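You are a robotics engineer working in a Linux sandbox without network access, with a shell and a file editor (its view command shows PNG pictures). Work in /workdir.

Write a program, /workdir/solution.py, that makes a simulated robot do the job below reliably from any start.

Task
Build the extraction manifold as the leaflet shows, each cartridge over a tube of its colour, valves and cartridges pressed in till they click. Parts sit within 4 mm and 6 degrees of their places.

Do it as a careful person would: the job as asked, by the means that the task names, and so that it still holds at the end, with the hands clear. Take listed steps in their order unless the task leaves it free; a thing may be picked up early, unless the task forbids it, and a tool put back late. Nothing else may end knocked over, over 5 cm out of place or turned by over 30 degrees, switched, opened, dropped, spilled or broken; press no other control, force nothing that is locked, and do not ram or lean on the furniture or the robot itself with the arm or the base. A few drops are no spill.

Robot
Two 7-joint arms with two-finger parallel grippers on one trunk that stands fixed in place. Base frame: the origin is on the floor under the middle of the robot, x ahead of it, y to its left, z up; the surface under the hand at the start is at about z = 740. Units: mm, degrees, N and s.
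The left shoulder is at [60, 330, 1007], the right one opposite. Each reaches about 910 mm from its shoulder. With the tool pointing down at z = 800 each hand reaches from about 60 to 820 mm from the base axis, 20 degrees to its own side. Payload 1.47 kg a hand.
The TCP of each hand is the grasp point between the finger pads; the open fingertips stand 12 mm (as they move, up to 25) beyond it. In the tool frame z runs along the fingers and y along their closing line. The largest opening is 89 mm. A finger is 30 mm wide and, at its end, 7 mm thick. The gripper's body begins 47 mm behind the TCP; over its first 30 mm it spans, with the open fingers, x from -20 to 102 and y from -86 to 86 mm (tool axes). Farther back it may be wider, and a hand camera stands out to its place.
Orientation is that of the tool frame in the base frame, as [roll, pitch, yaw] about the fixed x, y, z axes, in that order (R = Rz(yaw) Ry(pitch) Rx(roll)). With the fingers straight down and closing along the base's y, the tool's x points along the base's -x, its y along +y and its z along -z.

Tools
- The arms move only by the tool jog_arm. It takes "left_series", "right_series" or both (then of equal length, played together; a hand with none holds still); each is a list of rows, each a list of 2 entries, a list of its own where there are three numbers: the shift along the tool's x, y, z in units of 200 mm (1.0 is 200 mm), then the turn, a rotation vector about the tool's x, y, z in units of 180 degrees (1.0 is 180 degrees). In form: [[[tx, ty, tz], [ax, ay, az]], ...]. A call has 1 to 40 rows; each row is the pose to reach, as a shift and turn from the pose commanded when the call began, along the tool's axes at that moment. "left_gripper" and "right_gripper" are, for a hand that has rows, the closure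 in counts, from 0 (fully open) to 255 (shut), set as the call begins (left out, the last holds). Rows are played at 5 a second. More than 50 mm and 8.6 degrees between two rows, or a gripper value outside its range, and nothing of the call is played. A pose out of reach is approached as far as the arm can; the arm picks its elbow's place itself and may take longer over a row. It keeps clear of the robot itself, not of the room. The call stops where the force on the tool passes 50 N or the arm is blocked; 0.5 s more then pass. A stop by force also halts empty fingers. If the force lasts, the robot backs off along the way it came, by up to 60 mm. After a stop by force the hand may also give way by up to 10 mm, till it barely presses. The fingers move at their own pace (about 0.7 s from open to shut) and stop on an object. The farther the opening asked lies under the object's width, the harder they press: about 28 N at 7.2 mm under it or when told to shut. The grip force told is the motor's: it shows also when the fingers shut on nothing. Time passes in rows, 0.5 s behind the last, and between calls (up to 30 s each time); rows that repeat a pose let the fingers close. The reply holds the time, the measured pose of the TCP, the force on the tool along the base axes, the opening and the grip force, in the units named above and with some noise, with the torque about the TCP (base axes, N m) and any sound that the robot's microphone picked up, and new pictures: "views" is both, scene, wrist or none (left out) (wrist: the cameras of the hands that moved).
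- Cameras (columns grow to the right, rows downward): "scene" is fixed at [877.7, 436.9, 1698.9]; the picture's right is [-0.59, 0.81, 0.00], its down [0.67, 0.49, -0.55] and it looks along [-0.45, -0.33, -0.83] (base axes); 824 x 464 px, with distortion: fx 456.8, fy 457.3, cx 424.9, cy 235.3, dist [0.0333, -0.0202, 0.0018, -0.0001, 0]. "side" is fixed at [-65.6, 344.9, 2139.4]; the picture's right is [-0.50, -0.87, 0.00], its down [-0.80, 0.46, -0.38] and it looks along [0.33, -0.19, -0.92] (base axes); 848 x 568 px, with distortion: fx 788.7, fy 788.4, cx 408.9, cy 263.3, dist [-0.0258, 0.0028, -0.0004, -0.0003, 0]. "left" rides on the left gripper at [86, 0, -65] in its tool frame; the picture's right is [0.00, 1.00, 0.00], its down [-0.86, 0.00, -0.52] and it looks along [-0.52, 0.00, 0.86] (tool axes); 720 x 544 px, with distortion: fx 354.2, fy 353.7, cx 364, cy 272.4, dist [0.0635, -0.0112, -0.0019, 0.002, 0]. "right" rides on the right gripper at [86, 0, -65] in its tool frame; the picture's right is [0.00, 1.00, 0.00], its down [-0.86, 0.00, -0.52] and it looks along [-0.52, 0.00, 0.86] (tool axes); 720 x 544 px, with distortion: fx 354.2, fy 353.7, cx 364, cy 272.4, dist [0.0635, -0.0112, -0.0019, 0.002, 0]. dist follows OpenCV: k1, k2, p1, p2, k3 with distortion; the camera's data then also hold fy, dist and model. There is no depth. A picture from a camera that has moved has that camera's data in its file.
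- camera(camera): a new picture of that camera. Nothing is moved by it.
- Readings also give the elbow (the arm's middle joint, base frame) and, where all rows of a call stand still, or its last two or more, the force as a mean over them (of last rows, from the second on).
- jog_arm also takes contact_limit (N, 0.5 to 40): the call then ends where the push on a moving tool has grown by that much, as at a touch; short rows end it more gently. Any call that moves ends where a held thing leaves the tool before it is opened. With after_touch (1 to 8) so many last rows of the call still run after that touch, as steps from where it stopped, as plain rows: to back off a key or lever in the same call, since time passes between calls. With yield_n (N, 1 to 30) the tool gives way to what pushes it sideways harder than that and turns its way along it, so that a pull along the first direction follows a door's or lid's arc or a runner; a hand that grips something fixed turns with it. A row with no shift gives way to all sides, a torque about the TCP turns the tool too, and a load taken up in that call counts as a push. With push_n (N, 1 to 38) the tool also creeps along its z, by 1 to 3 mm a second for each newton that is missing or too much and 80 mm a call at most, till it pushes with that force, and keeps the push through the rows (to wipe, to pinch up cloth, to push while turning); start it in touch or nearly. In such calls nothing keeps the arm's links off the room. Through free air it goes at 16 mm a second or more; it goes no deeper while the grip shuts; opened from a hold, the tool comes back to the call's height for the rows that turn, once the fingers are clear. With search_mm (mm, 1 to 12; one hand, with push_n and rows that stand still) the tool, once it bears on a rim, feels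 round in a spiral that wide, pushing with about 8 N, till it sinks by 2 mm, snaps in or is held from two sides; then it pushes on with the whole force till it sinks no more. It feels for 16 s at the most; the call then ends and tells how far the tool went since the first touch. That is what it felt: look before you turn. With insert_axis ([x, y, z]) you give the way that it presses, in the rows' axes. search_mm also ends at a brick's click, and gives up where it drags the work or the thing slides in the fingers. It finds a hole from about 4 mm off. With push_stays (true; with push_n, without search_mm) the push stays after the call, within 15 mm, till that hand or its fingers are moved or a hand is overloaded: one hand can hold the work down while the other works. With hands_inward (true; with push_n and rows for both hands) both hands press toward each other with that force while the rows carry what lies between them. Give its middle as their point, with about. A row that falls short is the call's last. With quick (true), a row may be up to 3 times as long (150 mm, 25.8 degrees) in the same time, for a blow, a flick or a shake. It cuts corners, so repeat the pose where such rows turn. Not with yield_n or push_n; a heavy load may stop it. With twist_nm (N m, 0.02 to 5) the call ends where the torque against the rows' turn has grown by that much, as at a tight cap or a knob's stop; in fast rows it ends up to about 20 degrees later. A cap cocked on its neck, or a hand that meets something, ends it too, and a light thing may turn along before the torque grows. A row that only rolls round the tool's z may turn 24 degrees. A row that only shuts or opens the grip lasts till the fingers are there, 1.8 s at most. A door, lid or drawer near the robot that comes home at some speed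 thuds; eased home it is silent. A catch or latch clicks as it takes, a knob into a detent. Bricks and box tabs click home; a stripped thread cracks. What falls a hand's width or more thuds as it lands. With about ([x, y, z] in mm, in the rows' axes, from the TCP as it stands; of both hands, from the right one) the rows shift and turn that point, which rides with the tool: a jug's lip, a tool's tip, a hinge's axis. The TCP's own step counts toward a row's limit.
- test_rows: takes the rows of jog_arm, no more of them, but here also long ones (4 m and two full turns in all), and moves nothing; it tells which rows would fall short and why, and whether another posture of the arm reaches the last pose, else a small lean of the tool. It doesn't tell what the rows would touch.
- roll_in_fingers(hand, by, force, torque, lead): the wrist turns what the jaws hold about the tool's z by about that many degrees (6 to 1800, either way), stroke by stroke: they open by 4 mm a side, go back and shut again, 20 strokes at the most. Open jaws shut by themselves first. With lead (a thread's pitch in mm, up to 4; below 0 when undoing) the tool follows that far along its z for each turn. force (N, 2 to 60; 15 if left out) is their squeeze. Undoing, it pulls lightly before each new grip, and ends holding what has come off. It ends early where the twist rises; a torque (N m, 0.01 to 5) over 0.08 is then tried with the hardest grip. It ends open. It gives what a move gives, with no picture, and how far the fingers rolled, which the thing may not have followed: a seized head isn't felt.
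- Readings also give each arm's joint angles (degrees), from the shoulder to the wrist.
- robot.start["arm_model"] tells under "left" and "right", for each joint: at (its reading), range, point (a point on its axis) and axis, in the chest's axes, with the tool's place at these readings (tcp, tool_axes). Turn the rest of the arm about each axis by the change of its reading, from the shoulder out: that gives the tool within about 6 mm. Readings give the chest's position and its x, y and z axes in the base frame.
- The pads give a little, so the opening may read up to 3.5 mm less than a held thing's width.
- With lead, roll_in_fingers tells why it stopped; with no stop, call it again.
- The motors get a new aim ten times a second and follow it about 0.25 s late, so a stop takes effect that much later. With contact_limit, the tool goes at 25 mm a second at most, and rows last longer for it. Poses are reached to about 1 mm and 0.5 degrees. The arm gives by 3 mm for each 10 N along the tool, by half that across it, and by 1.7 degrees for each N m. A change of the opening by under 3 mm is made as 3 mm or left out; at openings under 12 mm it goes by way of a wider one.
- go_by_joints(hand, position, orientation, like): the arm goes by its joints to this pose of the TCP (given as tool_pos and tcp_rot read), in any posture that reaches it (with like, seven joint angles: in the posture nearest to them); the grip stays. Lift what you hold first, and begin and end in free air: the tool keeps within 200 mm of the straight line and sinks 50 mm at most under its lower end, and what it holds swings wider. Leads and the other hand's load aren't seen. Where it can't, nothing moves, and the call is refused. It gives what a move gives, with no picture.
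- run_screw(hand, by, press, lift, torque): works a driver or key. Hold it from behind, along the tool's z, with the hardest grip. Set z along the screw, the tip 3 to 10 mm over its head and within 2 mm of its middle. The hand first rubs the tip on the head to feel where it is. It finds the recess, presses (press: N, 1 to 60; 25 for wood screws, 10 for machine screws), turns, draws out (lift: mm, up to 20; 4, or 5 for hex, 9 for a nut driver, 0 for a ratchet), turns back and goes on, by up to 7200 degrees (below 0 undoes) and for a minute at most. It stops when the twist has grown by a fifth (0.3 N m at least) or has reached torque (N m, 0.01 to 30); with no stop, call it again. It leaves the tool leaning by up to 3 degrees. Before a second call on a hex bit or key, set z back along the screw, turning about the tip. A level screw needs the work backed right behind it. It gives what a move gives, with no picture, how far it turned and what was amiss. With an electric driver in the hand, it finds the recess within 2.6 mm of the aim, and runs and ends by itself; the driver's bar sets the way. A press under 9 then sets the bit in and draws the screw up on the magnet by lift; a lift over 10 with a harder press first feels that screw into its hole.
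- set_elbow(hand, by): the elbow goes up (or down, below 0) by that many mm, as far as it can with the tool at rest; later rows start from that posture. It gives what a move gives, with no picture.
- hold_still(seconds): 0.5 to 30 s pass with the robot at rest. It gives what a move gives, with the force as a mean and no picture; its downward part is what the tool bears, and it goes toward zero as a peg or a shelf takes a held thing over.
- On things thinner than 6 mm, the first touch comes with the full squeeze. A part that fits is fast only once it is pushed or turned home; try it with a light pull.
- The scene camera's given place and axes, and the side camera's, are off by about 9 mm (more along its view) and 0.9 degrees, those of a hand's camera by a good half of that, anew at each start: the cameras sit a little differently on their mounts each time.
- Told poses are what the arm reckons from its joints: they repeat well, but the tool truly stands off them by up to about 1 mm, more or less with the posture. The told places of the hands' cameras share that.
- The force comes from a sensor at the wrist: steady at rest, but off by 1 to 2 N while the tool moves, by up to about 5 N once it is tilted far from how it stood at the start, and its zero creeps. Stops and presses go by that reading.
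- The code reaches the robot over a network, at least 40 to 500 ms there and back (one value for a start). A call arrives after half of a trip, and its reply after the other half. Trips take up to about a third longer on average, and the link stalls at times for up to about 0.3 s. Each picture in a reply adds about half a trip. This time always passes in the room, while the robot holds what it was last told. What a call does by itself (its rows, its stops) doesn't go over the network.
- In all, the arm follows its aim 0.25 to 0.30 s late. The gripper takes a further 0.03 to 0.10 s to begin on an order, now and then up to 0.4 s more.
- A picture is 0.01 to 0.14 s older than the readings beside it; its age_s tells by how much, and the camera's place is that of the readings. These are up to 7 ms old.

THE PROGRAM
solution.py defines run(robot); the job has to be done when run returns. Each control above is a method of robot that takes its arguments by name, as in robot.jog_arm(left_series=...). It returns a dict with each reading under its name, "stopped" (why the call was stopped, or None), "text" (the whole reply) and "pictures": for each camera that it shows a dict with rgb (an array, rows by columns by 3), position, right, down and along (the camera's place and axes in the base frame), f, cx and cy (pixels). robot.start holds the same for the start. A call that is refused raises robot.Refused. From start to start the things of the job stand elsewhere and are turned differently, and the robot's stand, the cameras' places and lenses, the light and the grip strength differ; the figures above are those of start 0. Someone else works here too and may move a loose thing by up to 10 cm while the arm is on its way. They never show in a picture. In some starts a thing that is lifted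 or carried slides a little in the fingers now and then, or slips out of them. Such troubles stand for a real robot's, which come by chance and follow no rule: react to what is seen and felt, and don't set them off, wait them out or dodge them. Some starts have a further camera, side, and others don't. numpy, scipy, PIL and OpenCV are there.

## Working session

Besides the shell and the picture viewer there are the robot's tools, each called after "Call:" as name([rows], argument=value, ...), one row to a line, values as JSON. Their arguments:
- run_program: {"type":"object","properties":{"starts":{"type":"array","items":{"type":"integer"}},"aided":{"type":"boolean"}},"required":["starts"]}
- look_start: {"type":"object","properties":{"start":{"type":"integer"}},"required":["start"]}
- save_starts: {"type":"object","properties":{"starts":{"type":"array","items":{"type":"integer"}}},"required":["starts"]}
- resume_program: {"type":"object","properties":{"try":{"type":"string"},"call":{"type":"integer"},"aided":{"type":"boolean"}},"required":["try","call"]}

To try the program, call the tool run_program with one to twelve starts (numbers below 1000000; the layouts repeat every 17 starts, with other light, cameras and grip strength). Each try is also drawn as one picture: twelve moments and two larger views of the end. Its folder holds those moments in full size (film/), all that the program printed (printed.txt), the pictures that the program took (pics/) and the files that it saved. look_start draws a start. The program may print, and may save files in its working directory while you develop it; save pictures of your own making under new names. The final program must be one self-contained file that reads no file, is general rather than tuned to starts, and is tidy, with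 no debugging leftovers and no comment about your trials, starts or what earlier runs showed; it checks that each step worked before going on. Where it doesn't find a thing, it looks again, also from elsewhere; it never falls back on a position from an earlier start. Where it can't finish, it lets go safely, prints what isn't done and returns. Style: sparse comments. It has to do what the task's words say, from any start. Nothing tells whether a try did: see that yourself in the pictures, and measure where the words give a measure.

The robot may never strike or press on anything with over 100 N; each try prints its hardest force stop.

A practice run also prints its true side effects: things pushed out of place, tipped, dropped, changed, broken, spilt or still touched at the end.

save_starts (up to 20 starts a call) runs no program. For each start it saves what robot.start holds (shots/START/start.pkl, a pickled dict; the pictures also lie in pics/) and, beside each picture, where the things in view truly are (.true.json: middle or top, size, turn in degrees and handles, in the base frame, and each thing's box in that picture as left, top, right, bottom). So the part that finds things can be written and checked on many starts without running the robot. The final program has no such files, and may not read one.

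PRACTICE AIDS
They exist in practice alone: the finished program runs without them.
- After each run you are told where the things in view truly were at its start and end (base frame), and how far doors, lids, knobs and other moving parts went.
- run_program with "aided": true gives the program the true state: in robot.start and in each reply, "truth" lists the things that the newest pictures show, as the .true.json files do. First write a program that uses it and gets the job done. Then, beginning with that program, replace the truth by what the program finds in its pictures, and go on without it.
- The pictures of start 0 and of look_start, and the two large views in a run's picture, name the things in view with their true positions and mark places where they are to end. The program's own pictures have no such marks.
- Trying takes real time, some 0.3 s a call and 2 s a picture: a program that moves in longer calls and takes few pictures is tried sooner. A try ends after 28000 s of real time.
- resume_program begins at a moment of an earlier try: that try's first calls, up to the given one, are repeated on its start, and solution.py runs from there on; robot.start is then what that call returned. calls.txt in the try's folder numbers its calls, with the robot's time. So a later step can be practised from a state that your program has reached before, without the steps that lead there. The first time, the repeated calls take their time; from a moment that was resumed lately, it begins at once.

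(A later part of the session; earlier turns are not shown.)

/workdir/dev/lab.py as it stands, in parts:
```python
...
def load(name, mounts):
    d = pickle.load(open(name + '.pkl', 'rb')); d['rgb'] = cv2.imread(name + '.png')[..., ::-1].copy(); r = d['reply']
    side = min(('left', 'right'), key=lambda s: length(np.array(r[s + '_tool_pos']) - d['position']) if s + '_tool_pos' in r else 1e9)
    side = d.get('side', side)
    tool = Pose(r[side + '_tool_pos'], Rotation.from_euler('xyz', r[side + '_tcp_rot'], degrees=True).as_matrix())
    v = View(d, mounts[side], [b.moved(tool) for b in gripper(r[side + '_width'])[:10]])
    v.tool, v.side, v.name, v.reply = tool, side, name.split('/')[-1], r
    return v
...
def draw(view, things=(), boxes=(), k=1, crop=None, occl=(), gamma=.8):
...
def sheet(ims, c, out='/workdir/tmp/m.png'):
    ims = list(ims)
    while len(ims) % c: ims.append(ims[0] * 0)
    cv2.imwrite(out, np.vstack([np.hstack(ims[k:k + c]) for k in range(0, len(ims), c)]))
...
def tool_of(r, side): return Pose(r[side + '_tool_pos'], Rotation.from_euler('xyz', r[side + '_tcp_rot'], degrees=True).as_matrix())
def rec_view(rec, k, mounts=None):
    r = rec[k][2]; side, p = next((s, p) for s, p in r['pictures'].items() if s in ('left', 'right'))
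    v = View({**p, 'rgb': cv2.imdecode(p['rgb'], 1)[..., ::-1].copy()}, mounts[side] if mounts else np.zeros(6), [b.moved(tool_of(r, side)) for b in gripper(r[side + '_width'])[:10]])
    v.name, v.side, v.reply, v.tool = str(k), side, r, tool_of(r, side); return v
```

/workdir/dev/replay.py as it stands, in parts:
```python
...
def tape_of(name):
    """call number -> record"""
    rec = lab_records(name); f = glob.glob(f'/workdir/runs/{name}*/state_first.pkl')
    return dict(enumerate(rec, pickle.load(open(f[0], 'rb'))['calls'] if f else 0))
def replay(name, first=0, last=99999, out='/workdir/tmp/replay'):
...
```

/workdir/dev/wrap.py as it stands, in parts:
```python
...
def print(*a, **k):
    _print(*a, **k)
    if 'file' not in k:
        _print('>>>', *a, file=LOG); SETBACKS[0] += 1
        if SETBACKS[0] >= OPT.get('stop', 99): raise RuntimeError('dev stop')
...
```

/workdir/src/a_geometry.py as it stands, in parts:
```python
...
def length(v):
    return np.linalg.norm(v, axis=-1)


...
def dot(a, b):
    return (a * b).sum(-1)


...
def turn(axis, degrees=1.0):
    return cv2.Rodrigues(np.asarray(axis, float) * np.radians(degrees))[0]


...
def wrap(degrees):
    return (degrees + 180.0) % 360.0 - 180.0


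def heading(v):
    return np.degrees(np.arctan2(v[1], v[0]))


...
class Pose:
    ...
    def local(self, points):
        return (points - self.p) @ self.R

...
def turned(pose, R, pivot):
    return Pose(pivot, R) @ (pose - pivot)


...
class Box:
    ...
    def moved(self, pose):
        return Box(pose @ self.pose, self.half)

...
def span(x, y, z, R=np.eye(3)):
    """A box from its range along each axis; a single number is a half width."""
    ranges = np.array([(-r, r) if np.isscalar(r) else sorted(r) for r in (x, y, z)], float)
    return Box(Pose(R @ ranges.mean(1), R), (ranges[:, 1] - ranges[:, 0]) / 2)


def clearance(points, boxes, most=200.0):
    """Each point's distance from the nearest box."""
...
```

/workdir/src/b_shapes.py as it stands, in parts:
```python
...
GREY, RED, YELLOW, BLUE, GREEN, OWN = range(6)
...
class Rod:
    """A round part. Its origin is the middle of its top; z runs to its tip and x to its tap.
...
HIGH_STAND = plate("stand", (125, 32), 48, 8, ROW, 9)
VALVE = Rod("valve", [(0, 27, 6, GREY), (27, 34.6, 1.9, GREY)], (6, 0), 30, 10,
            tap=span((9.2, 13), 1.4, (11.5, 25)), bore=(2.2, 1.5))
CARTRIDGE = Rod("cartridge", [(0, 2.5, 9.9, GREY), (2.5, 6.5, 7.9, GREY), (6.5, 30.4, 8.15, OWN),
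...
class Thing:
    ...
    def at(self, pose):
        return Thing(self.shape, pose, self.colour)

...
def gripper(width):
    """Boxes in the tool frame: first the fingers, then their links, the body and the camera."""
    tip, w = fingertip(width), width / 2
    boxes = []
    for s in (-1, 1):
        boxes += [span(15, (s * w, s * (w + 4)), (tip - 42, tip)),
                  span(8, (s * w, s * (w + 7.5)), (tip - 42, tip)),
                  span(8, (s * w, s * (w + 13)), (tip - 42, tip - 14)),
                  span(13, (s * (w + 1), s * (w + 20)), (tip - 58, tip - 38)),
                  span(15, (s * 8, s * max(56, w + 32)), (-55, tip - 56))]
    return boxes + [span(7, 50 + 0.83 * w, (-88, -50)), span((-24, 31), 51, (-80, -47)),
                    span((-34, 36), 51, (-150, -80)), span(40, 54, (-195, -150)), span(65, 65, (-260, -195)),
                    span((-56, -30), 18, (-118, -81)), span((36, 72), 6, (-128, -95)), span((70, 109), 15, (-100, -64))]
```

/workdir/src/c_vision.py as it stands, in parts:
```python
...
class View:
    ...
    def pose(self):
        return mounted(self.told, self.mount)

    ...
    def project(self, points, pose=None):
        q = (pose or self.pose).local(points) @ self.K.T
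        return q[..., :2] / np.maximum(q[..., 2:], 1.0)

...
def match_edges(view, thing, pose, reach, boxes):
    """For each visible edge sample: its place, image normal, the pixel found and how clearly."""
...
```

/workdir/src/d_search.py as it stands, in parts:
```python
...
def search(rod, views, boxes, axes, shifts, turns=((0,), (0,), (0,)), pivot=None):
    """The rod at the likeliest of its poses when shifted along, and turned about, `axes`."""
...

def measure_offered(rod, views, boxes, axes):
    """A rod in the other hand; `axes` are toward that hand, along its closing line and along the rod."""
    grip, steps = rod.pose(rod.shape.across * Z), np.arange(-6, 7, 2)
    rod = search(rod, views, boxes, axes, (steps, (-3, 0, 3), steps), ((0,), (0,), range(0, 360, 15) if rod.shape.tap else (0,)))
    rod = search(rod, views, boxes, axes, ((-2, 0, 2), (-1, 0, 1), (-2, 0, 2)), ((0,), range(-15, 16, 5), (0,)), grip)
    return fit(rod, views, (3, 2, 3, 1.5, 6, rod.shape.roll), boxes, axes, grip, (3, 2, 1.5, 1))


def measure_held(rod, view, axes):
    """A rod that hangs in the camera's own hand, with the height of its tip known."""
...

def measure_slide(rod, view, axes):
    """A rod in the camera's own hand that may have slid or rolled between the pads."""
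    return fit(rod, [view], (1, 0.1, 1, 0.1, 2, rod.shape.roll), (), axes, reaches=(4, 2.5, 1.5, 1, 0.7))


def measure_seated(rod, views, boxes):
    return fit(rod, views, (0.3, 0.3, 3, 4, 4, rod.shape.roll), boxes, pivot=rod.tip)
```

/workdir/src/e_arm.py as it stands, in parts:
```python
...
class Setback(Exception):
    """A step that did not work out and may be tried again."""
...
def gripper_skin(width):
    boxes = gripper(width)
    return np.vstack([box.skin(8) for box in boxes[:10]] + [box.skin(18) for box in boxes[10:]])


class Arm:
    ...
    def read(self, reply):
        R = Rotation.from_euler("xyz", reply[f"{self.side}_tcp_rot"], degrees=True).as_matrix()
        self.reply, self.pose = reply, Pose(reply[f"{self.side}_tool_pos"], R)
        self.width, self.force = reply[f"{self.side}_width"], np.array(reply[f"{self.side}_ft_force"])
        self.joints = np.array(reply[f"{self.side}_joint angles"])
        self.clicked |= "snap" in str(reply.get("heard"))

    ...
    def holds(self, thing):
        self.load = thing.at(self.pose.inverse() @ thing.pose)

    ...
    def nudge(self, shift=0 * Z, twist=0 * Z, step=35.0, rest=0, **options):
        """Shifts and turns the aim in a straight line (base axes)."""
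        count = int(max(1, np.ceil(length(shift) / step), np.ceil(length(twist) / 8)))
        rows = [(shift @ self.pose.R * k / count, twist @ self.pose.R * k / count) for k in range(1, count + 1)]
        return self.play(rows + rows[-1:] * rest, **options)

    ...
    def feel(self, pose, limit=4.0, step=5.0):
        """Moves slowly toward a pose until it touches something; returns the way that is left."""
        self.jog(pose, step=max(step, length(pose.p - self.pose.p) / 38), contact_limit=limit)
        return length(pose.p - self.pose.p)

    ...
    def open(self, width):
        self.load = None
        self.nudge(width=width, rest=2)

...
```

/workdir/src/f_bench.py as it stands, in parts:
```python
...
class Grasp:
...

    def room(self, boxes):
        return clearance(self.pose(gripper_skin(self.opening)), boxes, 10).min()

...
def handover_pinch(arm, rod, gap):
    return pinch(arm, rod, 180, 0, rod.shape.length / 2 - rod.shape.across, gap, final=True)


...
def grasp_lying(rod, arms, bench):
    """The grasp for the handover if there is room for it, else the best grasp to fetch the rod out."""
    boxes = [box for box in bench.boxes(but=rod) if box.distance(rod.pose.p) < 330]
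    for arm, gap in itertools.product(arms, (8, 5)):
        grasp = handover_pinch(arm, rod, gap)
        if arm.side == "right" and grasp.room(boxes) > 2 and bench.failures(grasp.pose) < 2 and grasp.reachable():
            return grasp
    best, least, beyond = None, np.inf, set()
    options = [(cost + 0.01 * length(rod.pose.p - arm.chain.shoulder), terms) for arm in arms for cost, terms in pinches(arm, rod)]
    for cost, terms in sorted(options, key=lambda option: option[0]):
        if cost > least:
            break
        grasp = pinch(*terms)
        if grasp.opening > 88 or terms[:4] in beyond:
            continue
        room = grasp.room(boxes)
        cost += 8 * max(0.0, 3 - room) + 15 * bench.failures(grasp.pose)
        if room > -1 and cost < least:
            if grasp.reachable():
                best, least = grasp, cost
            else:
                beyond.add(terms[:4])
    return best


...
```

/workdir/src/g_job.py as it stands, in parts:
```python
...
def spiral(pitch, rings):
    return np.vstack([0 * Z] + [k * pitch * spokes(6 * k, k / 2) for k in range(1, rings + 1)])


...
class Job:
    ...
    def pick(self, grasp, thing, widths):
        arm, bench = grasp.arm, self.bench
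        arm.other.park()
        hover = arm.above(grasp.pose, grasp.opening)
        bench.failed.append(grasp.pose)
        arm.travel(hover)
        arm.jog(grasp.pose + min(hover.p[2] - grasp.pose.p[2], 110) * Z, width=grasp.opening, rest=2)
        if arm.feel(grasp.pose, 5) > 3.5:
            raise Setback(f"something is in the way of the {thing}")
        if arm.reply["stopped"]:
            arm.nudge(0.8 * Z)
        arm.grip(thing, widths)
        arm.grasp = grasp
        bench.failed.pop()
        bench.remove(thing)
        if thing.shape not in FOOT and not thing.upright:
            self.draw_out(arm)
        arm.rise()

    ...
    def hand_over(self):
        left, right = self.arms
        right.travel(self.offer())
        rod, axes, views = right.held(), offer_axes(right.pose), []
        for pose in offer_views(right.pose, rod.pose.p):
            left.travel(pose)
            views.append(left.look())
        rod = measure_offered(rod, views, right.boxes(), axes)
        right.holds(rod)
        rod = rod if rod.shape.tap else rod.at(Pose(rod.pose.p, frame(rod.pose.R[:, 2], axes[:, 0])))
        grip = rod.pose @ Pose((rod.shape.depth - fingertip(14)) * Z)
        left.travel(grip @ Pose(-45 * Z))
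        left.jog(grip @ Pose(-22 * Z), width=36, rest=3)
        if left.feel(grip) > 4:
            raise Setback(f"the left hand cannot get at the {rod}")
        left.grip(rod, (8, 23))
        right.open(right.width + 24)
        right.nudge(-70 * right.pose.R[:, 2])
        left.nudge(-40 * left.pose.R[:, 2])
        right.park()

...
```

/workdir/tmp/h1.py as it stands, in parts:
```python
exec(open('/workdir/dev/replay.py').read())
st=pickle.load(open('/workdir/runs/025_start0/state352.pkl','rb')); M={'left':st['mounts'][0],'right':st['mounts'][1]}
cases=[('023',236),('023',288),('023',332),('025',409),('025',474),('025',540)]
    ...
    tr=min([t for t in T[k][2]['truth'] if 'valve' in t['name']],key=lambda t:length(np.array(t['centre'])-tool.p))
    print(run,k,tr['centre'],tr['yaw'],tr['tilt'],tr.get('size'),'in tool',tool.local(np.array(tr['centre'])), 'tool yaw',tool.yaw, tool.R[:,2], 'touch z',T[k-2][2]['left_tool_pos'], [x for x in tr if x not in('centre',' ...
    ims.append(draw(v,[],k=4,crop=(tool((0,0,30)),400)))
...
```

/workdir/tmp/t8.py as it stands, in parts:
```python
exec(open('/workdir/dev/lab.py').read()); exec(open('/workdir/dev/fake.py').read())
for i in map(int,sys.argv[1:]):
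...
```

View /workdir/tmp/m.png

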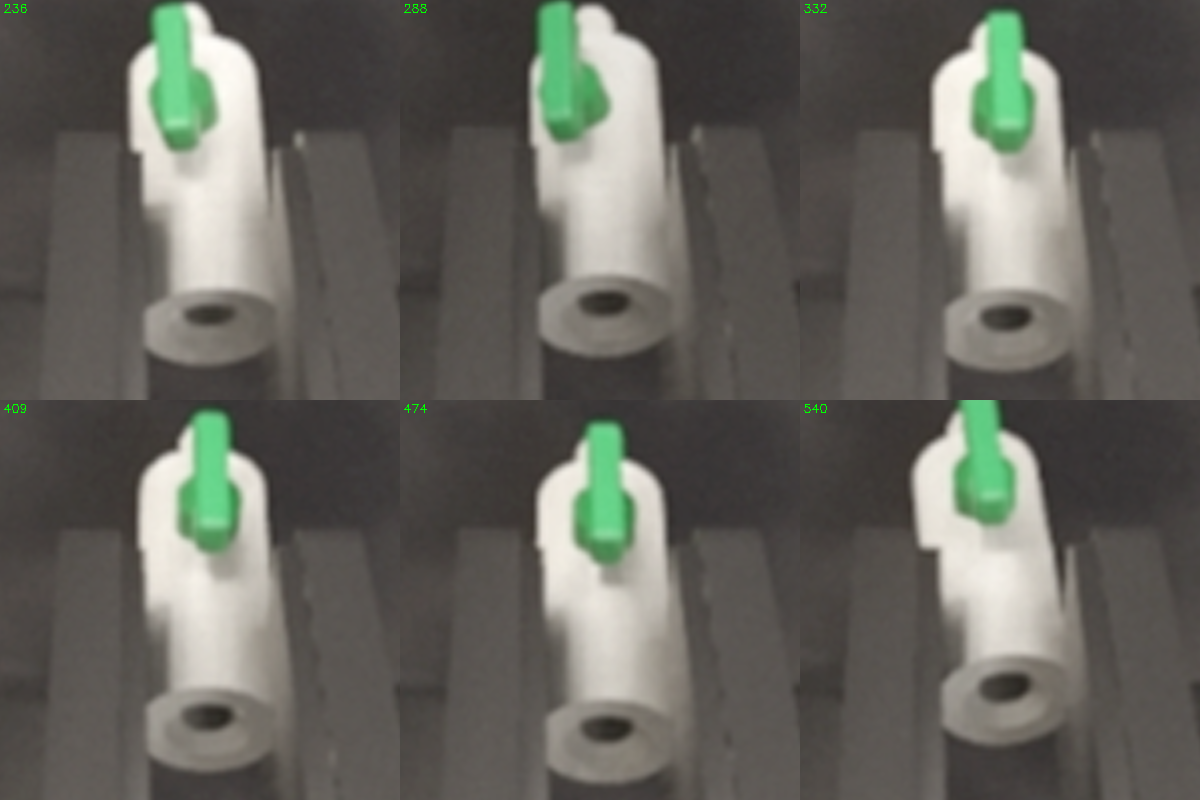

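```bash
cd /workdir && cat > tmp/h2.py <<'EOF'
exec(open('/workdir/dev/replay.py').read())
st=pickle.load(open('/workdir/runs/025_start0/state352.pkl','rb')); M={'left':st['mounts'][0],'right':st['mounts'][1]}
cases=[('023',236),('023',288),('023',332),('025',409),('025',474),('025',540)]
TT={r:tape_of(r) for r in ('023','025')}
data=[]
for run,k in cases:
    T=TT[run]; v=rec_view(T,k,M); tool=v.tool
    tr=min([t for t in T[k][2]['truth'] if 'valve' in t['name']],key=lambda t:length(np.array(t['centre'])-tool.p))
    touch=T[k-2][2]['left_tool_pos'][2]
    data.append((v,tr,touch))
def start(v,touch,shape):
    tip=v.tool((0,0,touch-740)); return Thing(shape,Pose(tip-shape.length*v.tool.R[:,2],v.tool.R),GREEN)
def report(shape,ims=None):
    for v,tr,touch in data:
        r=measure_held(start(v,touch,shape),v,v.tool.R)
        print(v.name,'tilt',np.degrees(r.pose.R[:,2]@v.tool.R)[:2].round(1),'true',tr['tilt'],'top',v.tool.local(r.pose.p),'tip',v.tool.local(r.tip),'err',(r.pose((3.5,0,17.5))-tr['centre'])@v.tool.R,'yaw',round(wrap(r.pose.yaw+90-tr['yaw']),1),'sup %.2f'%r.support)
        if ims is not None: ims.append(draw(v,[r],k=5,crop=(v.tool((0,0,30)),500)))
if __name__=='__main__':
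    ims=[]; report(VALVE,ims); sheet(ims,3)
EOF
python3 tmp/h2.py
```

```text
236 tilt [14.6 -1.8] true 11 top [-3.95  0.56 18.34] tip [ 4.86 -0.55 51.78] err [-2.43  0.55  1.24] yaw 0.7 sup 0.79
288 tilt [10.7 -0.6] true 8 top [-2.76  0.08 18.57] tip [ 3.69 -0.27 52.56] err [-2.04  0.18  0.73] yaw 0.4 sup 0.77
332 tilt [11.9  0.2] true 7 top [-4.25  0.11 18.18] tip [ 2.94  0.26 52.02] err [-1.83  0.53  0.29] yaw 0.0 sup 0.80
409 tilt [10.4  1.1] true 7 top [-3.73  0.29 17.87] tip [ 2.56  0.95 51.89] err [-1.12  0.39 -0.08] yaw -0.5 sup 0.80
474 tilt [11.6  0.8] true 6 top [-4.98  0.2  17.59] tip [ 2.05  0.71 51.47] err [-1.92  0.33  0.32] yaw 0.5 sup 0.78
540 tilt [ 7.9 -3.2] true 6 top [-2.16  0.02 19.85] tip [ 2.61 -1.92 54.07] err [-2.07 -0.04  0.57] yaw -0.3 sup 0.78
```

View /workdir/tmp/m.png

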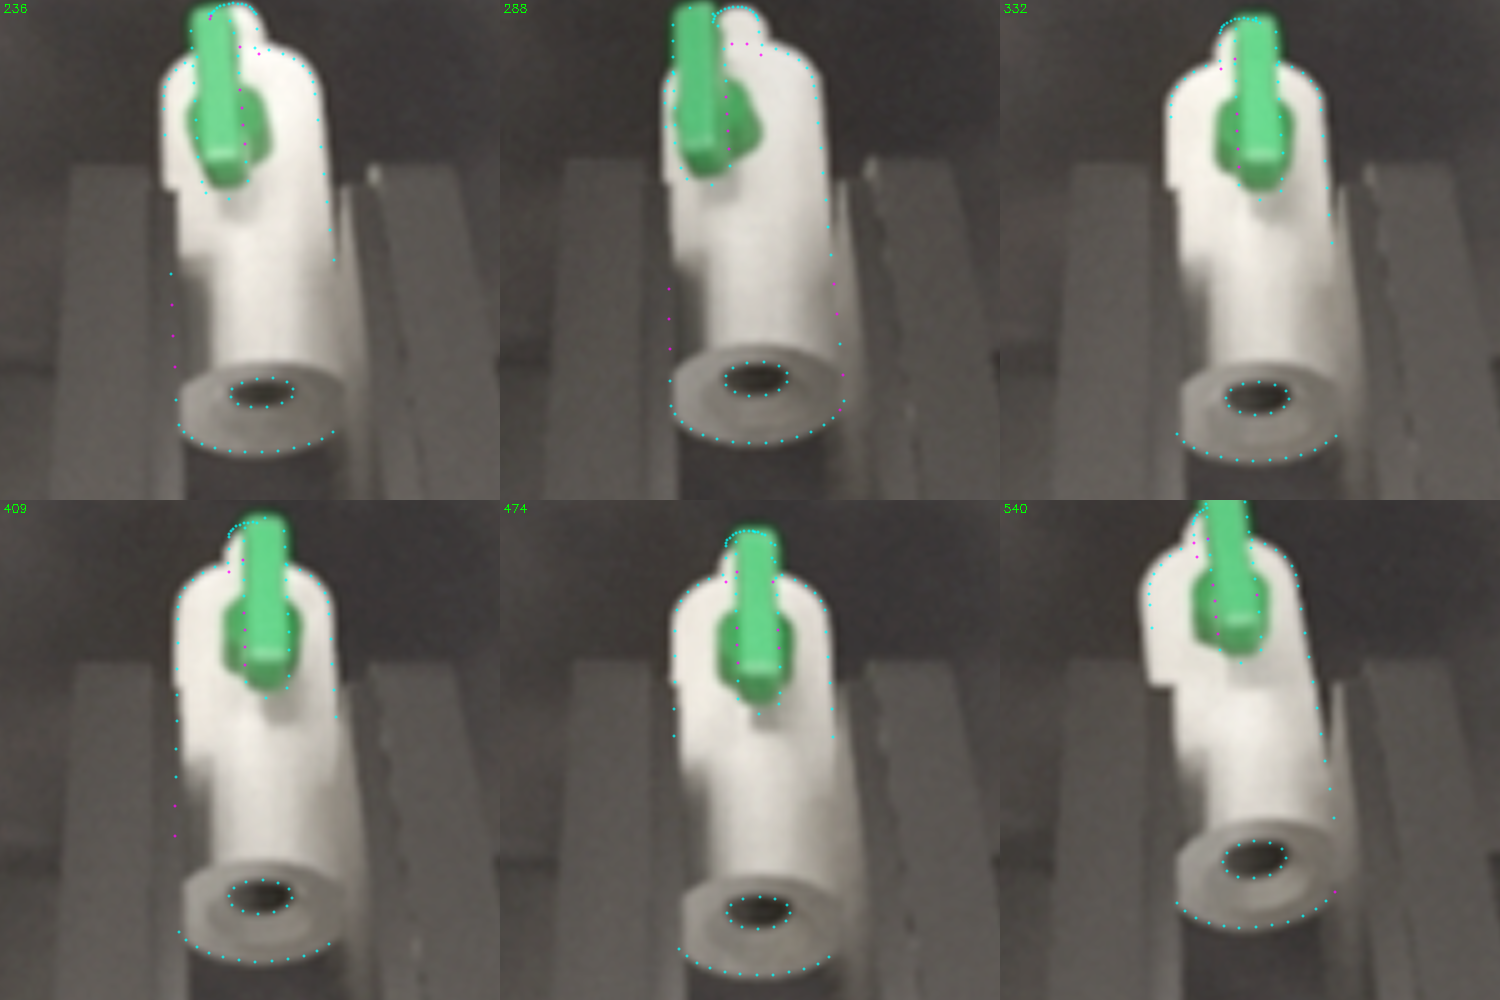

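```bash
cd /workdir && cat > tmp/h3.py <<'EOF'
exec(open('/workdir/dev/replay.py').read())
CAP=[]; _fit=fit
def fit(thing,views,spread,boxes=(),*a,**k):
    r=_fit(thing,views,spread,boxes,*a,**k)
    if thing.shape is VALVE:
        f=sys._getframe(1); CAP.append((f.f_code.co_name,CALLS[0],r,list(views),list(boxes)))
    return r
job=replay('025',352,597)
T=job.T
sets=[c for c in CAP if (c[0] in('measure_seated','measure_offered','measure_held') or (c[0]=='settle' and c[2].support>.6 and length(c[3][0].pose.p-c[2].pose.p)<260))]
print(collections.Counter(c[0] for c in sets))
items=[]
for name,k,r,views,boxes in sets:
    tr=min([t for t in T[k][2]['truth'] if 'valve' in t['name']],key=lambda t:length(np.array(t['centre'])-r.mark))
    ms=[(v,m) for v in views if (m:=match_edges(v,r,r.pose,1.2,boxes)) is not None]
    items.append((name,k,r,ms,tr))
names='body total tx0 tx1 tz0 tz1 ty bore_r bore_z r rtip'.split()
d0=np.array([27,34.6,9.2,13,11.5,25,1.4,2.2,1.5,6,1.9])
def morph(P,d):
    Q=P.copy(); rad=length(P[:,:2]); tap=rad>8; bore=abs(rad-2.2)<.01; body=abs(rad-6)<.01; tip=abs(rad-1.9)<.01
    Q[tap,0]=np.interp(P[tap,0],[9.2,13],d[2:4]); Q[tap,2]=np.interp(P[tap,2],[11.5,25],d[4:6]); Q[tap,1]*=d[6]/1.4
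    Q[bore,:2]*=d[7]/2.2; Q[bore,2]=d[8]; Q[body,2]*=d[0]/27; Q[body,:2]*=d[9]/6; Q[tip,:2]*=d[10]/1.9; Q[tip,2]=np.interp(P[tip,2],[27,34.6],d[:2])
    return Q
def solve(items,use_truth):
    nv=sum(len(i[3]) for i in items)
    def res(x):
        d=x[:11]; out=[(d-d0)/2]; j=11+6*len(items)
        for n,(name,k,r,ms,tr) in enumerate(items):
            p=x[11+6*n:17+6*n]; pose=r.pose@Pose(p[:3],turn(p[3:])); out.append(p/10)
            for v,(local,normal,target,clarity,_) in ms:
                o=x[j:j+3]; j+=3
                e=dot(normal,v.project(pose(morph(local,d)))-target)+normal@o[:2]+o[2]
                out+= [np.sqrt(clarity)*e/np.sqrt(1+(e/.7)**2), o/.5]
            if name=='measure_held': out.append([(pose(d[1]*Z)[2]-r.tip[2])/.2])
            if use_truth and name!='settle': out.append([(np.degrees(np.arccos(-pose.R[2,2]))-tr['tilt'])/.5*(tr['tilt']>3)])
        return np.concatenate(out)
    x=least_squares(res,np.r_[d0,np.zeros(6*len(items)+3*nv)],max_nfev=12).x
    print(dict(zip(names,x[:11].round(2))))
    for n,(name,k,r,ms,tr) in enumerate(items):
        p=x[11+6*n:17+6*n]; pose=r.pose@Pose(p[:3],turn(p[3:]))
        if name in('measure_held','measure_offered'): print('  ',name,k,'tilt %.1f'%np.degrees(np.arccos(-pose.R[2,2])),tr['tilt'],pose((3.5,0,17.5))-tr['centre'])
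solve([i for i in items if i[0]=='measure_seated'][:6],False)
solve([i for i in items if i[0]=='settle'][:8],False)
solve([i for i in items if i[0] in('measure_held','measure_offered')],True)
solve([i for i in items if i[0] in('measure_held','measure_offered')]+[i for i in items if i[0]=='measure_seated'][:6]+[i for i in items if i[0]=='settle'][:5],True)
EOF
time python3 tmp/h3.py
```

```text
Setback: something is in the way of the valve
Counter({'measure_seated': 12, 'measure_offered': 3, 'measure_held': 3})
{'body': np.float64(25.94), 'total': np.float64(34.6), 'tx0': np.float64(9.41), 'tx1': np.float64(12.68), 'tz0': np.float64(11.47), 'tz1': np.float64(24.41), 'ty': np.float64(1.08), 'bore_r': np.float64(2.1), 'bore_z': np.float64(1.5), 'r': np.float64(6.01), 'rtip': np.float64(1.9)}
{'body': np.float64(27.0), 'total': np.float64(34.6), 'tx0': np.float64(9.2), 'tx1': np.float64(13.0), 'tz0': np.float64(11.5), 'tz1': np.float64(25.0), 'ty': np.float64(1.4), 'bore_r': np.float64(2.2), 'bore_z': np.float64(1.5), 'r': np.float64(6.0), 'rtip': np.float64(1.9)}
{'body': np.float64(27.29), 'total': np.float64(35.51), 'tx0': np.float64(9.33), 'tx1': np.float64(12.62), 'tz0': np.float64(11.33), 'tz1': np.float64(25.38), 'ty': np.float64(1.56), 'bore_r': np.float64(2.17), 'bore_z': np.float64(1.3), 'r': np.float64(6.15), 'rtip': np.float64(1.69)}
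   measure_offered 396 tilt 45.8 46 [-0.5  0.5  1.5]
   measure_held 409 tilt 7.0 7 [ 0.4 -0.3  0.9]
   measure_offered 461 tilt 44.8 45 [-0.3  0.3  1.9]
   measure_held 474 tilt 6.2 6 [ 0.5 -1.1  0.5]
   measure_offered 527 tilt 45.0 45 [-0.7  0.3  1.7]
   measure_held 540 tilt 6.1 6 [ 0.  -1.4  0.2]
{'body': np.float64(26.52), 'total': np.float64(37.05), 'tx0': np.float64(9.31), 'tx1': np.float64(12.59), 'tz0': np.float64(11.54), 'tz1': np.float64(24.52), 'ty': np.float64(1.24), 'bore_r': np.float64(2.11), 'bore_z': np.float64(1.32), 'r': np.float64(6.09), 'rtip': np.float64(0.48)}
   measure_offered 396 tilt 45.8 46 [-0.4  0.6  1.7]
   measure_held 409 tilt 7.1 7 [0.  1.5 2.4]
   measure_offered 461 tilt 44.8 45 [-0.1  0.4  2. ]
   measure_held 474 tilt 6.3 6 [0.1 0.8 2.1]
   measure_offered 527 tilt 45.0 45 [-0.6 -0.2  1.3]
   measure_held 540 tilt 6.2 6 [-0.4  0.3  1.8]
real	0m44.181s
user	0m50.056s
sys	0m0.516s
```

```bash
cd /workdir && cat > tmp/h4.py <<'EOF'
exec(open('/workdir/dev/replay.py').read())
CAP=[]; _mo=measure_offered
def measure_offered(rod,views,boxes,axes):
    CAP.append((CALLS[0],rod,views,boxes,axes)); return _mo(rod,views,boxes,axes)
job=replay('025',352,540); T=job.T
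pickle.dump([(k,rod.pose.p,rod.pose.R,[T[k-2],T[k]],job.M,axes) for k,rod,views,boxes,axes in CAP],open('tmp/offered.pkl','wb'))
ims=[]
for k,rod,views,boxes,axes in CAP:
    tr=min([t for t in T[k][2]['truth'] if 'valve' in t['name']],key=lambda t:length(np.array(t['centre'])-rod.mark))
    r=_mo(rod,views,boxes,axes)
    for v in views:
        v.name=str(k); ims.append(draw(v,[r],k=5,crop=(r.pose(12*Z),400),occl=boxes))
sheet(ims,3)
EOF
python3 tmp/h4.py
```

```text
Setback: something is in the way of the valve
```

View /workdir/tmp/m.png

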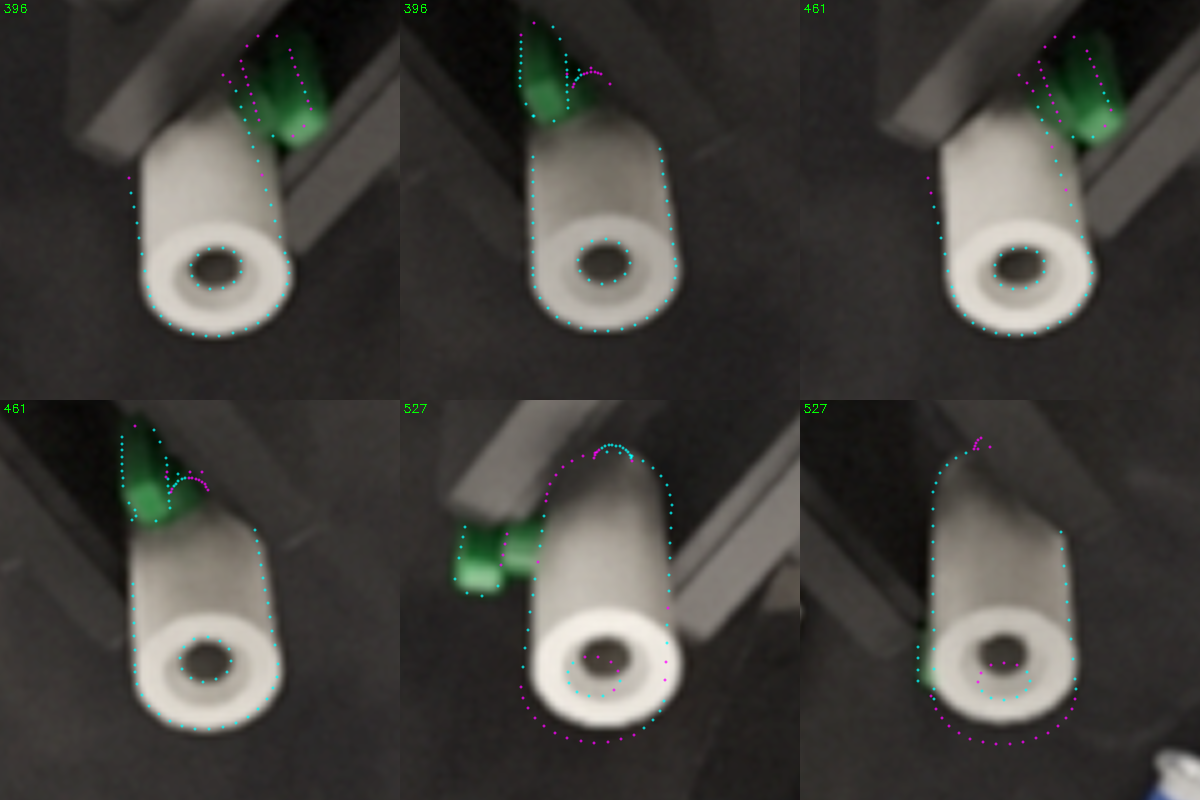

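```bash
cd /workdir && python3 - <<'EOF'
s=open('src/d_search.py').read()
a=s.index('def measure_offered('); b=s.index('def measure_slide(')
s=s[:a]+'''def best_fit(rod, poses, *terms):
    """The best supported of the fits that begin at these poses; the first ones are preferred."""
    fits = [fit(rod.at(pose), *terms) for pose in poses]
    return fits[np.argmax([found.support - 0.002 * k for k, found in enumerate(fits)])]


def measure_offered(rod, views, boxes, axes):
    """A rod in the other hand; `axes` are toward that hand, along its closing line and along the rod."""
    grip, steps = rod.pose(rod.shape.across * Z), np.arange(-8, 9, 2)
    rolls = range(0, 360, 15) if rod.shape.tap else (0,)
    rough = search(rod, views, boxes, axes, (steps, (-3, 0, 3), steps), ((0,), (0,), rolls)).pose
    poses = [turned(rough, turn(axes[:, 1], tilt), grip) + axes @ (x, 0, z)
             for tilt in (0, -8, 8) for x in (0, -2.5, 2.5) for z in (0, -2.5, 2.5)]
    return best_fit(rod, poses, views, (3, 2, 3, 1, 1.5, rod.shape.roll), boxes, axes, rough.p, (3, 2, 1.5, 1))


def measure_held(rod, view, axes):
    """A rod that hangs in the camera's own hand, with the height of its tip known."""
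    floor, rolls = rod.tip[2], range(-45, 46, 15) if rod.shape.tap else (0,)
    for _ in range(2):
        rod = search(rod, [view], (), axes, ((-4, -2, 0, 2, 4), (0,), (0,)), ((0,), range(-18, 19, 3), rolls))
        rod = rod.at(rod.pose + (floor - rod.tip[2]) * Z)
    return fit(rod, [view], (3, 1, 0.2, 1.5, 5, rod.shape.roll), (), axes, rod.tip, (4, 2.5, 1.5, 1, 0.7))


'''+s[b:]
open('src/d_search.py','w').write(s)
s=open('src/b_shapes.py').read()
s=s.replace('''VALVE = Rod("valve", [(0, 27, 6, GREY), (27, 34.6, 1.9, GREY)], (6, 0), 30, 10,
            tap=span((9.2, 13), 1.4, (11.5, 25)), bore=(2.2, 1.5))''','''VALVE = Rod("valve", [(0, 27.3, 6.1, GREY), (27.3, 35, 1.8, GREY)], (6, 0), 30, 10,
            tap=span((9.3, 12.7), 1.45, (11.4, 25.2)), bore=(2.15, 1.3))''')
open('src/b_shapes.py','w').write(s)
EOF
cat > tmp/h5.py <<'EOF'
exec(open('/workdir/tmp/h2.py').read().replace("__name__=='__main__'","0"))
report(VALVE)
ims=[]
T=TT['025']
for k,p,R,_,_,axes in pickle.load(open('tmp/offered.pkl','rb')):
    views=[rec_view(T,j,M) for j in (k-2,k)]; r=T[k][2]; boxes=[b.moved(tool_of(r,'right')) for b in gripper(r['right_width'])]
    rod=Thing(VALVE,Pose(p,R),GREEN); t0=time.time()
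    tr=min([t for t in r['truth'] if 'valve' in t['name']],key=lambda t:length(np.array(t['centre'])-rod.mark))
    f=measure_offered(rod,views,boxes,axes)
    print(k,'%.1fs'%(time.time()-t0),'shift',(f.pose.p-p)@axes,'tilt',np.degrees(f.pose.R[:,2]@axes)[:2],'roll',heading(f.pose.R[:,0]@axes).round(),'err',f.pose((3.5,0,17.5))-tr['centre'],tr['tilt'],'sup %.2f'%f.support)
    for v in views: ims.append(draw(v,[f],k=5,crop=(f.pose(12*Z),400),occl=boxes))
sheet(ims,3)
EOF
python3 tmp/h5.py
```

```text
236 tilt [12.8 -1.6] true 11 top [-2.96  0.45 17.7 ] tip [ 4.85 -0.53 51.81] err [-1.96  0.52  0.85] yaw 0.6 sup 0.81
288 tilt [ 9.1 -0.3] true 8 top [-1.81 -0.05 18.01] tip [ 3.76 -0.23 52.56] err [-1.55  0.13  0.35] yaw 0.4 sup 0.81
332 tilt [8.8 0.2] true 7 top [-3.01  0.06 17.46] tip [ 2.33  0.2  52.05] err [-1.52  0.49 -0.06] yaw -0.3 sup 0.87
409 tilt [7.7 1.2] true 7 top [-2.64  0.2  17.24] tip [ 2.09  0.95 51.91] err [-0.83  0.36 -0.41] yaw -0.7 sup 0.83
474 tilt [8.  0.7] true 6 top [-3.58  0.16 16.82] tip [ 1.29  0.61 51.48] err [-1.6   0.29 -0.03] yaw -0.1 sup 0.84
540 tilt [ 5.9 -3.4] true 6 top [-1.28 -0.03 19.33] tip [ 2.32 -2.1  54.08] err [-1.78 -0.11  0.25] yaw -0.8 sup 0.81
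396 2.0s shift [ 1.88  2.64 -2.22] tilt [ 0.91 -0.38] roll 10.0 err [-0.55  0.55  1.81] 46 sup 0.78
461 1.7s shift [ 1.22  2.75 -1.61] tilt [-0.48 -0.69] roll 9.0 err [-0.32  0.42  1.97] 45 sup 0.77
527 1.7s shift [ 2.31 -2.64 -1.12] tilt [-0.83 -0.4 ] roll -115.0 err [-0.67 -0.07  1.17] 45 sup 0.78
```

View /workdir/tmp/m.png

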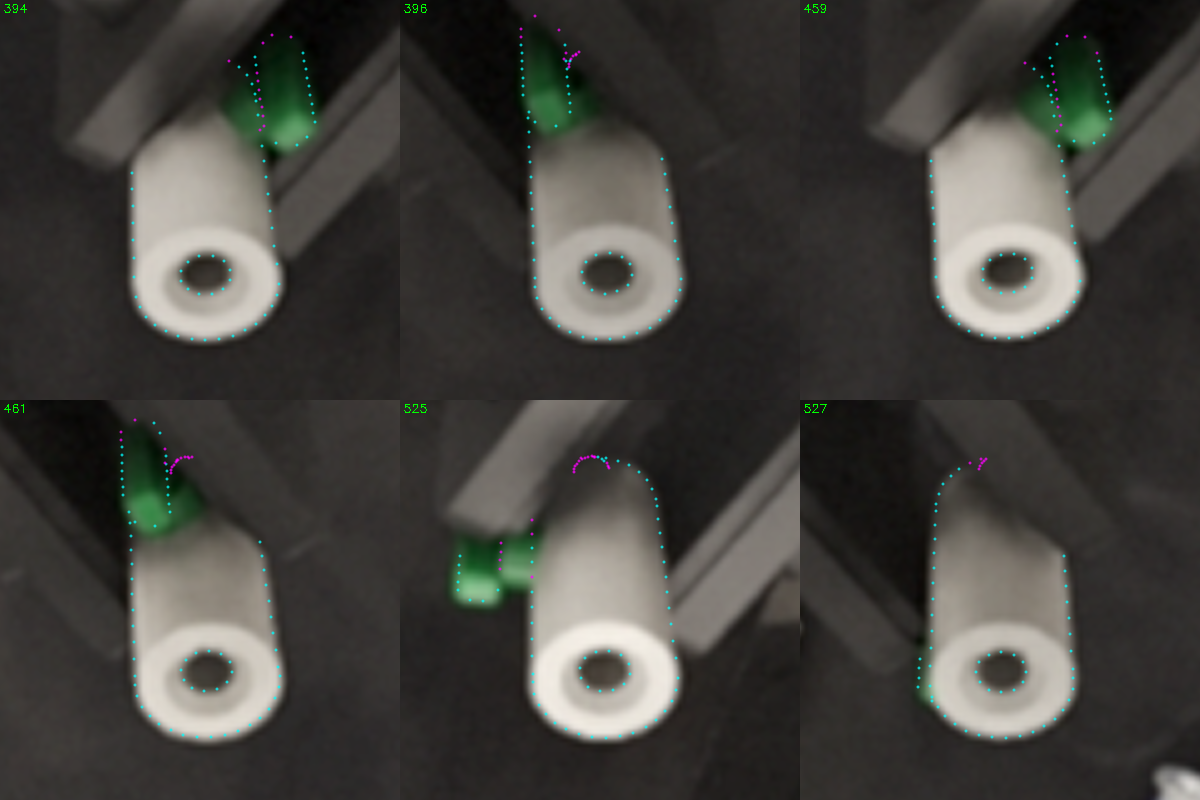

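```bash
cd /workdir && sed -n 1,22p runs/025_start0/log.txt | cut -c1-230; sed -n 40,52p runs/025_start0/log.txt | cut -c1-200; python3 - <<'EOF'
exec(open('/workdir/dev/replay.py').read())
T=tape_of('025')
for k in range(356,364): print(k,T[k][0],T[k][2]['right_tool_pos'],T[k][2]['right_tcp_rot'],T[k][2]['right_ft_force'],T[k][2]['right_wrist_torque'],T[k][2]['stopped'])
EOF
```

```text
  # state 352
  # grasp_for valve right final True open 32 yaw -180 lean 0 room 2.6
353 park>travel>rise>jog l [493.2 241.4 947.3] F [ 1.  -0.1  0.2] w 18.5  
354 inspect_rod>views_of>park>travel l [ 329.   540.2 1089.8] F [0.6 0.3 0.6] w 18.5  
355 fetch>inspect_rod>views_of>travel r [ 282.9 -100.   930.2] F [-0.2 -0.4  0.1] w 35.2  
356 fetch>inspect_rod>views_of>look r [ 283.2 -100.1  930.4] F [-0.3 -0.3  0.1] w 88.8 PIC 
357 fetch>inspect_rod>views_of>travel r [ 283.3 -133.8  930.6] F [-0.6  0.1  0. ] w 88.8  
358 fetch>inspect_rod>views_of>look r [ 283.3 -134.   930.5] F [-0.7  0.1  0. ] w 88.8 PIC 
  # find_again valve stand [335.3 -90.5 740.7] yaw 90.0 sup 0.98/266 moved [ 0.4 -0.7  0.3]
  # inspect_rod valve [ 266.4 -121.7  749.1] ax [0.81, -0.59, 0.01] x [-0.41, -0.55, 0.72] TRUE err [ 0.4 -0.7  1.1] yaw 54.0 tilt 90 sup 0.89/187
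  # grasp_for valve right final True open 32 yaw -180 lean 0 room 2.6
359 fetch>pick>travel r [ 277.4 -128.3  909.4] F [-0.4 -0.1  0.3] w 88.8  
360 fetch>pick>jog r [ 276.2 -129.   876.4] F [-0.4 -0.1  0.1] w 32.0  
361 fetch>pick>feel>jog r [ 276.7 -128.2  782.2] F [-0.6 -0.1  0.1] w 32.0  touch
>>> Setback: something is in the way of the valve
362 recover>open l [ 329.2  539.9 1089.7] F [ 0.8 -0.5  0.2] w 30.4  
363 recover>open r [ 276.8 -127.7  783.4] F [-2.  -0.1  3. ] w 38.0  
364 recover>rise>jog r [ 277.4 -129.   907.1] F [-0.5 -0.2  0.1] w 38.0  
365 survey>overview>park>travel r [ 330.  -540.1 1090.4] F [-0.4 -0.1  0.4] w 38.0  
366 survey>overview>travel l [ 372.3  480.  1078.2] F [ 0.8 -0.4  1. ] w 30.4  
367 survey>overview>look l [ 372.3  480.  1078.3] F [ 0.9 -0.3  1. ] w 88.0 PIC 
368 survey>overview>travel l [ 371.8  179.6 1078.4] F [ 0.6 -0.4  1.2] w 88.0  
383 fetch>inspect_rod>views_of>travel r [ 282.8 -100.8  930.1] F [-0.2 -0.1  0.2] w 88.8  
384 fetch>inspect_rod>views_of>look r [ 282.6 -101.   931.1] F [-0.4 -0.2  0. ] w 88.8 PIC 
385 fetch>inspect_rod>views_of>travel r [ 283.4 -134.2  930.2] F [-0.3 -0.1  0. ] w 88.8  
386 fetch>inspect_rod>views_of>look r [ 283.5 -134.2  930.5] F [-0.4  0.   0.1] w 88.8 PIC 
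  # find_again valve stand [336.5 -90.2 740.6] yaw 90.2 sup 0.99/264 moved [ 0.3 -0.7  0.3]
  # inspect_rod valve [ 266.4 -121.7  748.9] ax [0.81, -0.59, 0.01] x [-0.41, -0.56, 0.72] TRUE err [ 0.4 -0.7  0.9] yaw 54.0 tilt 90 sup 0.92/187
  # grasp_for valve right final True open 32 yaw -180 lean 0 room 3.9
387 fetch>pick>travel r [ 276.3 -128.6  908.6] F [-0.4 -0.2  0.1] w 88.8  
388 fetch>pick>jog r [ 277.3 -129.3  876.8] F [-0.3 -0.3  0.1] w 31.6  
389 fetch>pick>feel>jog r [ 276.2 -128.7  766.1] F [-0.3 -0.1  0. ] w 31.6  
390 fetch>pick>grip r [ 276.3 -128.6  767.2] F [-0.3 -0.2  0.2] w 11.6  
391 fetch>pick>rise>jog r [ 275.6 -128.7  910.5] F [-0.3 -0.1  0.2] w 11.6  
392 fetch>hand_over>travel r [ 395.2 -310.5  940. ] F [-0.2 -0.1  0. ] w 11.6  
356 jog_arm [283.2, -100.1, 930.4] [180.0, -11.4, 45.8] [-0.3, -0.3, 0.1] [0.03, -0.06, -0.02] None
357 go_by_joints [283.3, -133.8, 930.6] [179.9, -11.2, -44.4] [-0.6, 0.1, 0.0] [-0.02, -0.09, -0.01] None
358 jog_arm [283.3, -134.0, 930.5] [179.9, -11.2, -44.3] [-0.7, 0.1, 0.0] [-0.02, -0.11, -0.02] None
359 go_by_joints [277.4, -128.3, 909.4] [179.9, 0.0, -35.9] [-0.4, -0.1, 0.3] [0.01, -0.07, -0.02] None
360 jog_arm [276.2, -129.0, 876.4] [-179.9, -0.1, -35.9] [-0.4, -0.1, 0.1] [0.01, -0.07, -0.02] None
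361 jog_arm [276.7, -128.2, 782.2] [-179.9, -0.1, -35.9] [-0.6, -0.1, 0.1] [0.01, -0.09, -0.02] stopped in row 21 (right hand): the force on the tool changed by as much as was asked; the commanded pose now lies on the row's line, as far along as the tool got
362 jog_arm [276.8, -128.0, 782.4] [-179.9, -0.1, -35.9] [-0.5, 0.0, 0.0] [0.01, -0.07, -0.02] None
363 jog_arm [276.8, -127.7, 783.4] [-179.8, -0.1, -35.8] [-2.0, -0.1, 3.0] [0.06, -0.11, 0.0] None
```

```bash
cd /workdir && python3 - <<'EOF'
import re
s=open('src/b_shapes.py').read()
s=s.replace('''        boxes += [span(15, (s * w, s * (w + 4)), (tip - 42, tip)),
                  span(8, (s * w, s * (w + 7.5)), (tip - 42, tip)),
''','''        boxes += [span(15, (s * w, s * (w + 7)), (tip - 42, tip)),
''')
s=s.replace('"""Boxes in the tool frame: first the fingers, then their links, the body and the camera."""','"""Boxes in the tool frame: eight for the fingers and their links, then the body and the camera."""')
open('src/b_shapes.py','w').write(s)
s=open('src/e_arm.py').read()
s=s.replace('[:10]','[:8]').replace('[10:]','[8:]')
open('src/e_arm.py','w').write(s)
s=open('dev/lab.py').read().replace('[:10]','[:8]'); open('dev/lab.py','w').write(s)
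s=open('src/f_bench.py').read()
s=s.replace('''    for arm, gap in itertools.product(arms, (8, 5)):
        grasp = handover_pinch(arm, rod, gap)
        if arm.side == "right" and grasp.room(boxes) > 2 and''','''    for arm, (gap, room) in itertools.product(arms, ((8, 5), (5, 2))):
        grasp = handover_pinch(arm, rod, gap)
        if arm.side == "right" and grasp.room(boxes) > room and''')
open('src/f_bench.py','w').write(s)
s=open('src/g_job.py').read()
s=s.replace('''        if arm.feel(grasp.pose, 5) > 3.5:
            raise Setback(f"something is in the way of the {thing}")
''','''        boxes = bench.boxes(but=thing)
        shifts = sorted(spiral(1.2, 2), key=lambda shift: 0.2 * length(shift) - grasp.room(boxes, shift))
        for shift in (0 * Z, *shifts[:2]):
            if arm.feel(grasp.pose + shift, 5) < 3.5:
                break
            arm.nudge(8 * Z)
        else:
            raise Setback(f"something is in the way of the {thing}")
''')
s=s.replace('''        rod = measure_offered(rod, views, right.boxes(), axes)
        right.holds(rod)
''','''        rod = measure_offered(rod, views, right.boxes(), axes)
        if rod.support < 0.4:
            raise Setback(f"the right hand does not hold the {rod} as it should")
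        right.holds(rod)
''')
open('src/g_job.py','w').write(s)
s=open('src/f_bench.py').read()
s=s.replace('''    def room(self, boxes):
        return clearance(self.pose(gripper_skin(self.opening)), boxes, 10).min()''','''    def room(self, boxes, shift=0 * Z):
        return clearance(self.pose(gripper_skin(self.opening)) + shift, boxes, 10).min()''')
open('src/f_bench.py','w').write(s)
EOF
cat tmp/t8.py; cat dev/fake.py
```

```text
exec(open('/workdir/dev/lab.py').read()); exec(open('/workdir/dev/fake.py').read())
for i in map(int,sys.argv[1:]):
    b,L,R=fake_world(i); out=[]; nf=0
    for rod in sorted(b.loose,key=lambda t:t.shape is not VALVE):
        t0=time.time()
        g=(grasp_upright if rod.upright else grasp_lying)(rod,[L,R],b)
        c=rod.pose(rod.shape.length/2*Z)[:2].round().astype(int)
        if g is None: out.append(f'NONE {rod} {c}')
        elif not g.final:
            yaw=wrap(heading(-g.pose.R[:,0])-heading(rod.pose.R[:,2])); lean=np.degrees(np.arccos(-g.pose.R[2,2]))
            out.append(f'{rod.shape.name[0]}{c} {g.arm.side[0]} y{yaw:.0f} l{lean:.0f} o{g.opening} r{g.room(b.boxes(but=rod)):.1f} {time.time()-t0:.0f}s')
        else: nf+=1
        b.remove(rod)
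    print(i,nf,' | '.join(out),flush=True)
class FakeRobot:
    class Refused(Exception): pass
    def __init__(s, i): s.start = pickle.load(open(f'/workdir/shots/{i}/start.pkl', 'rb'))
def fake_world(i):
    V, M, S = load_all(i); b = Bench(); r = FakeRobot(i)
    b.standing = [t for t in S if t.shape in (LOW_STAND, HIGH_STAND, LEAFLET)]; tank = next(t for t in S if t.shape is TANK)
    b.built = [tank, Thing(LID, tank.pose + 88 * Z)]; b.loose = [t for t in load_rods(i) if t.shape is not TUBE]; b.front = b.get(LOW_STAND).pose.p[0] - 40
    L, R = Arm(r, 'left', b), Arm(r, 'right', b); L.other, R.other = R, L
    return b, L, R
```

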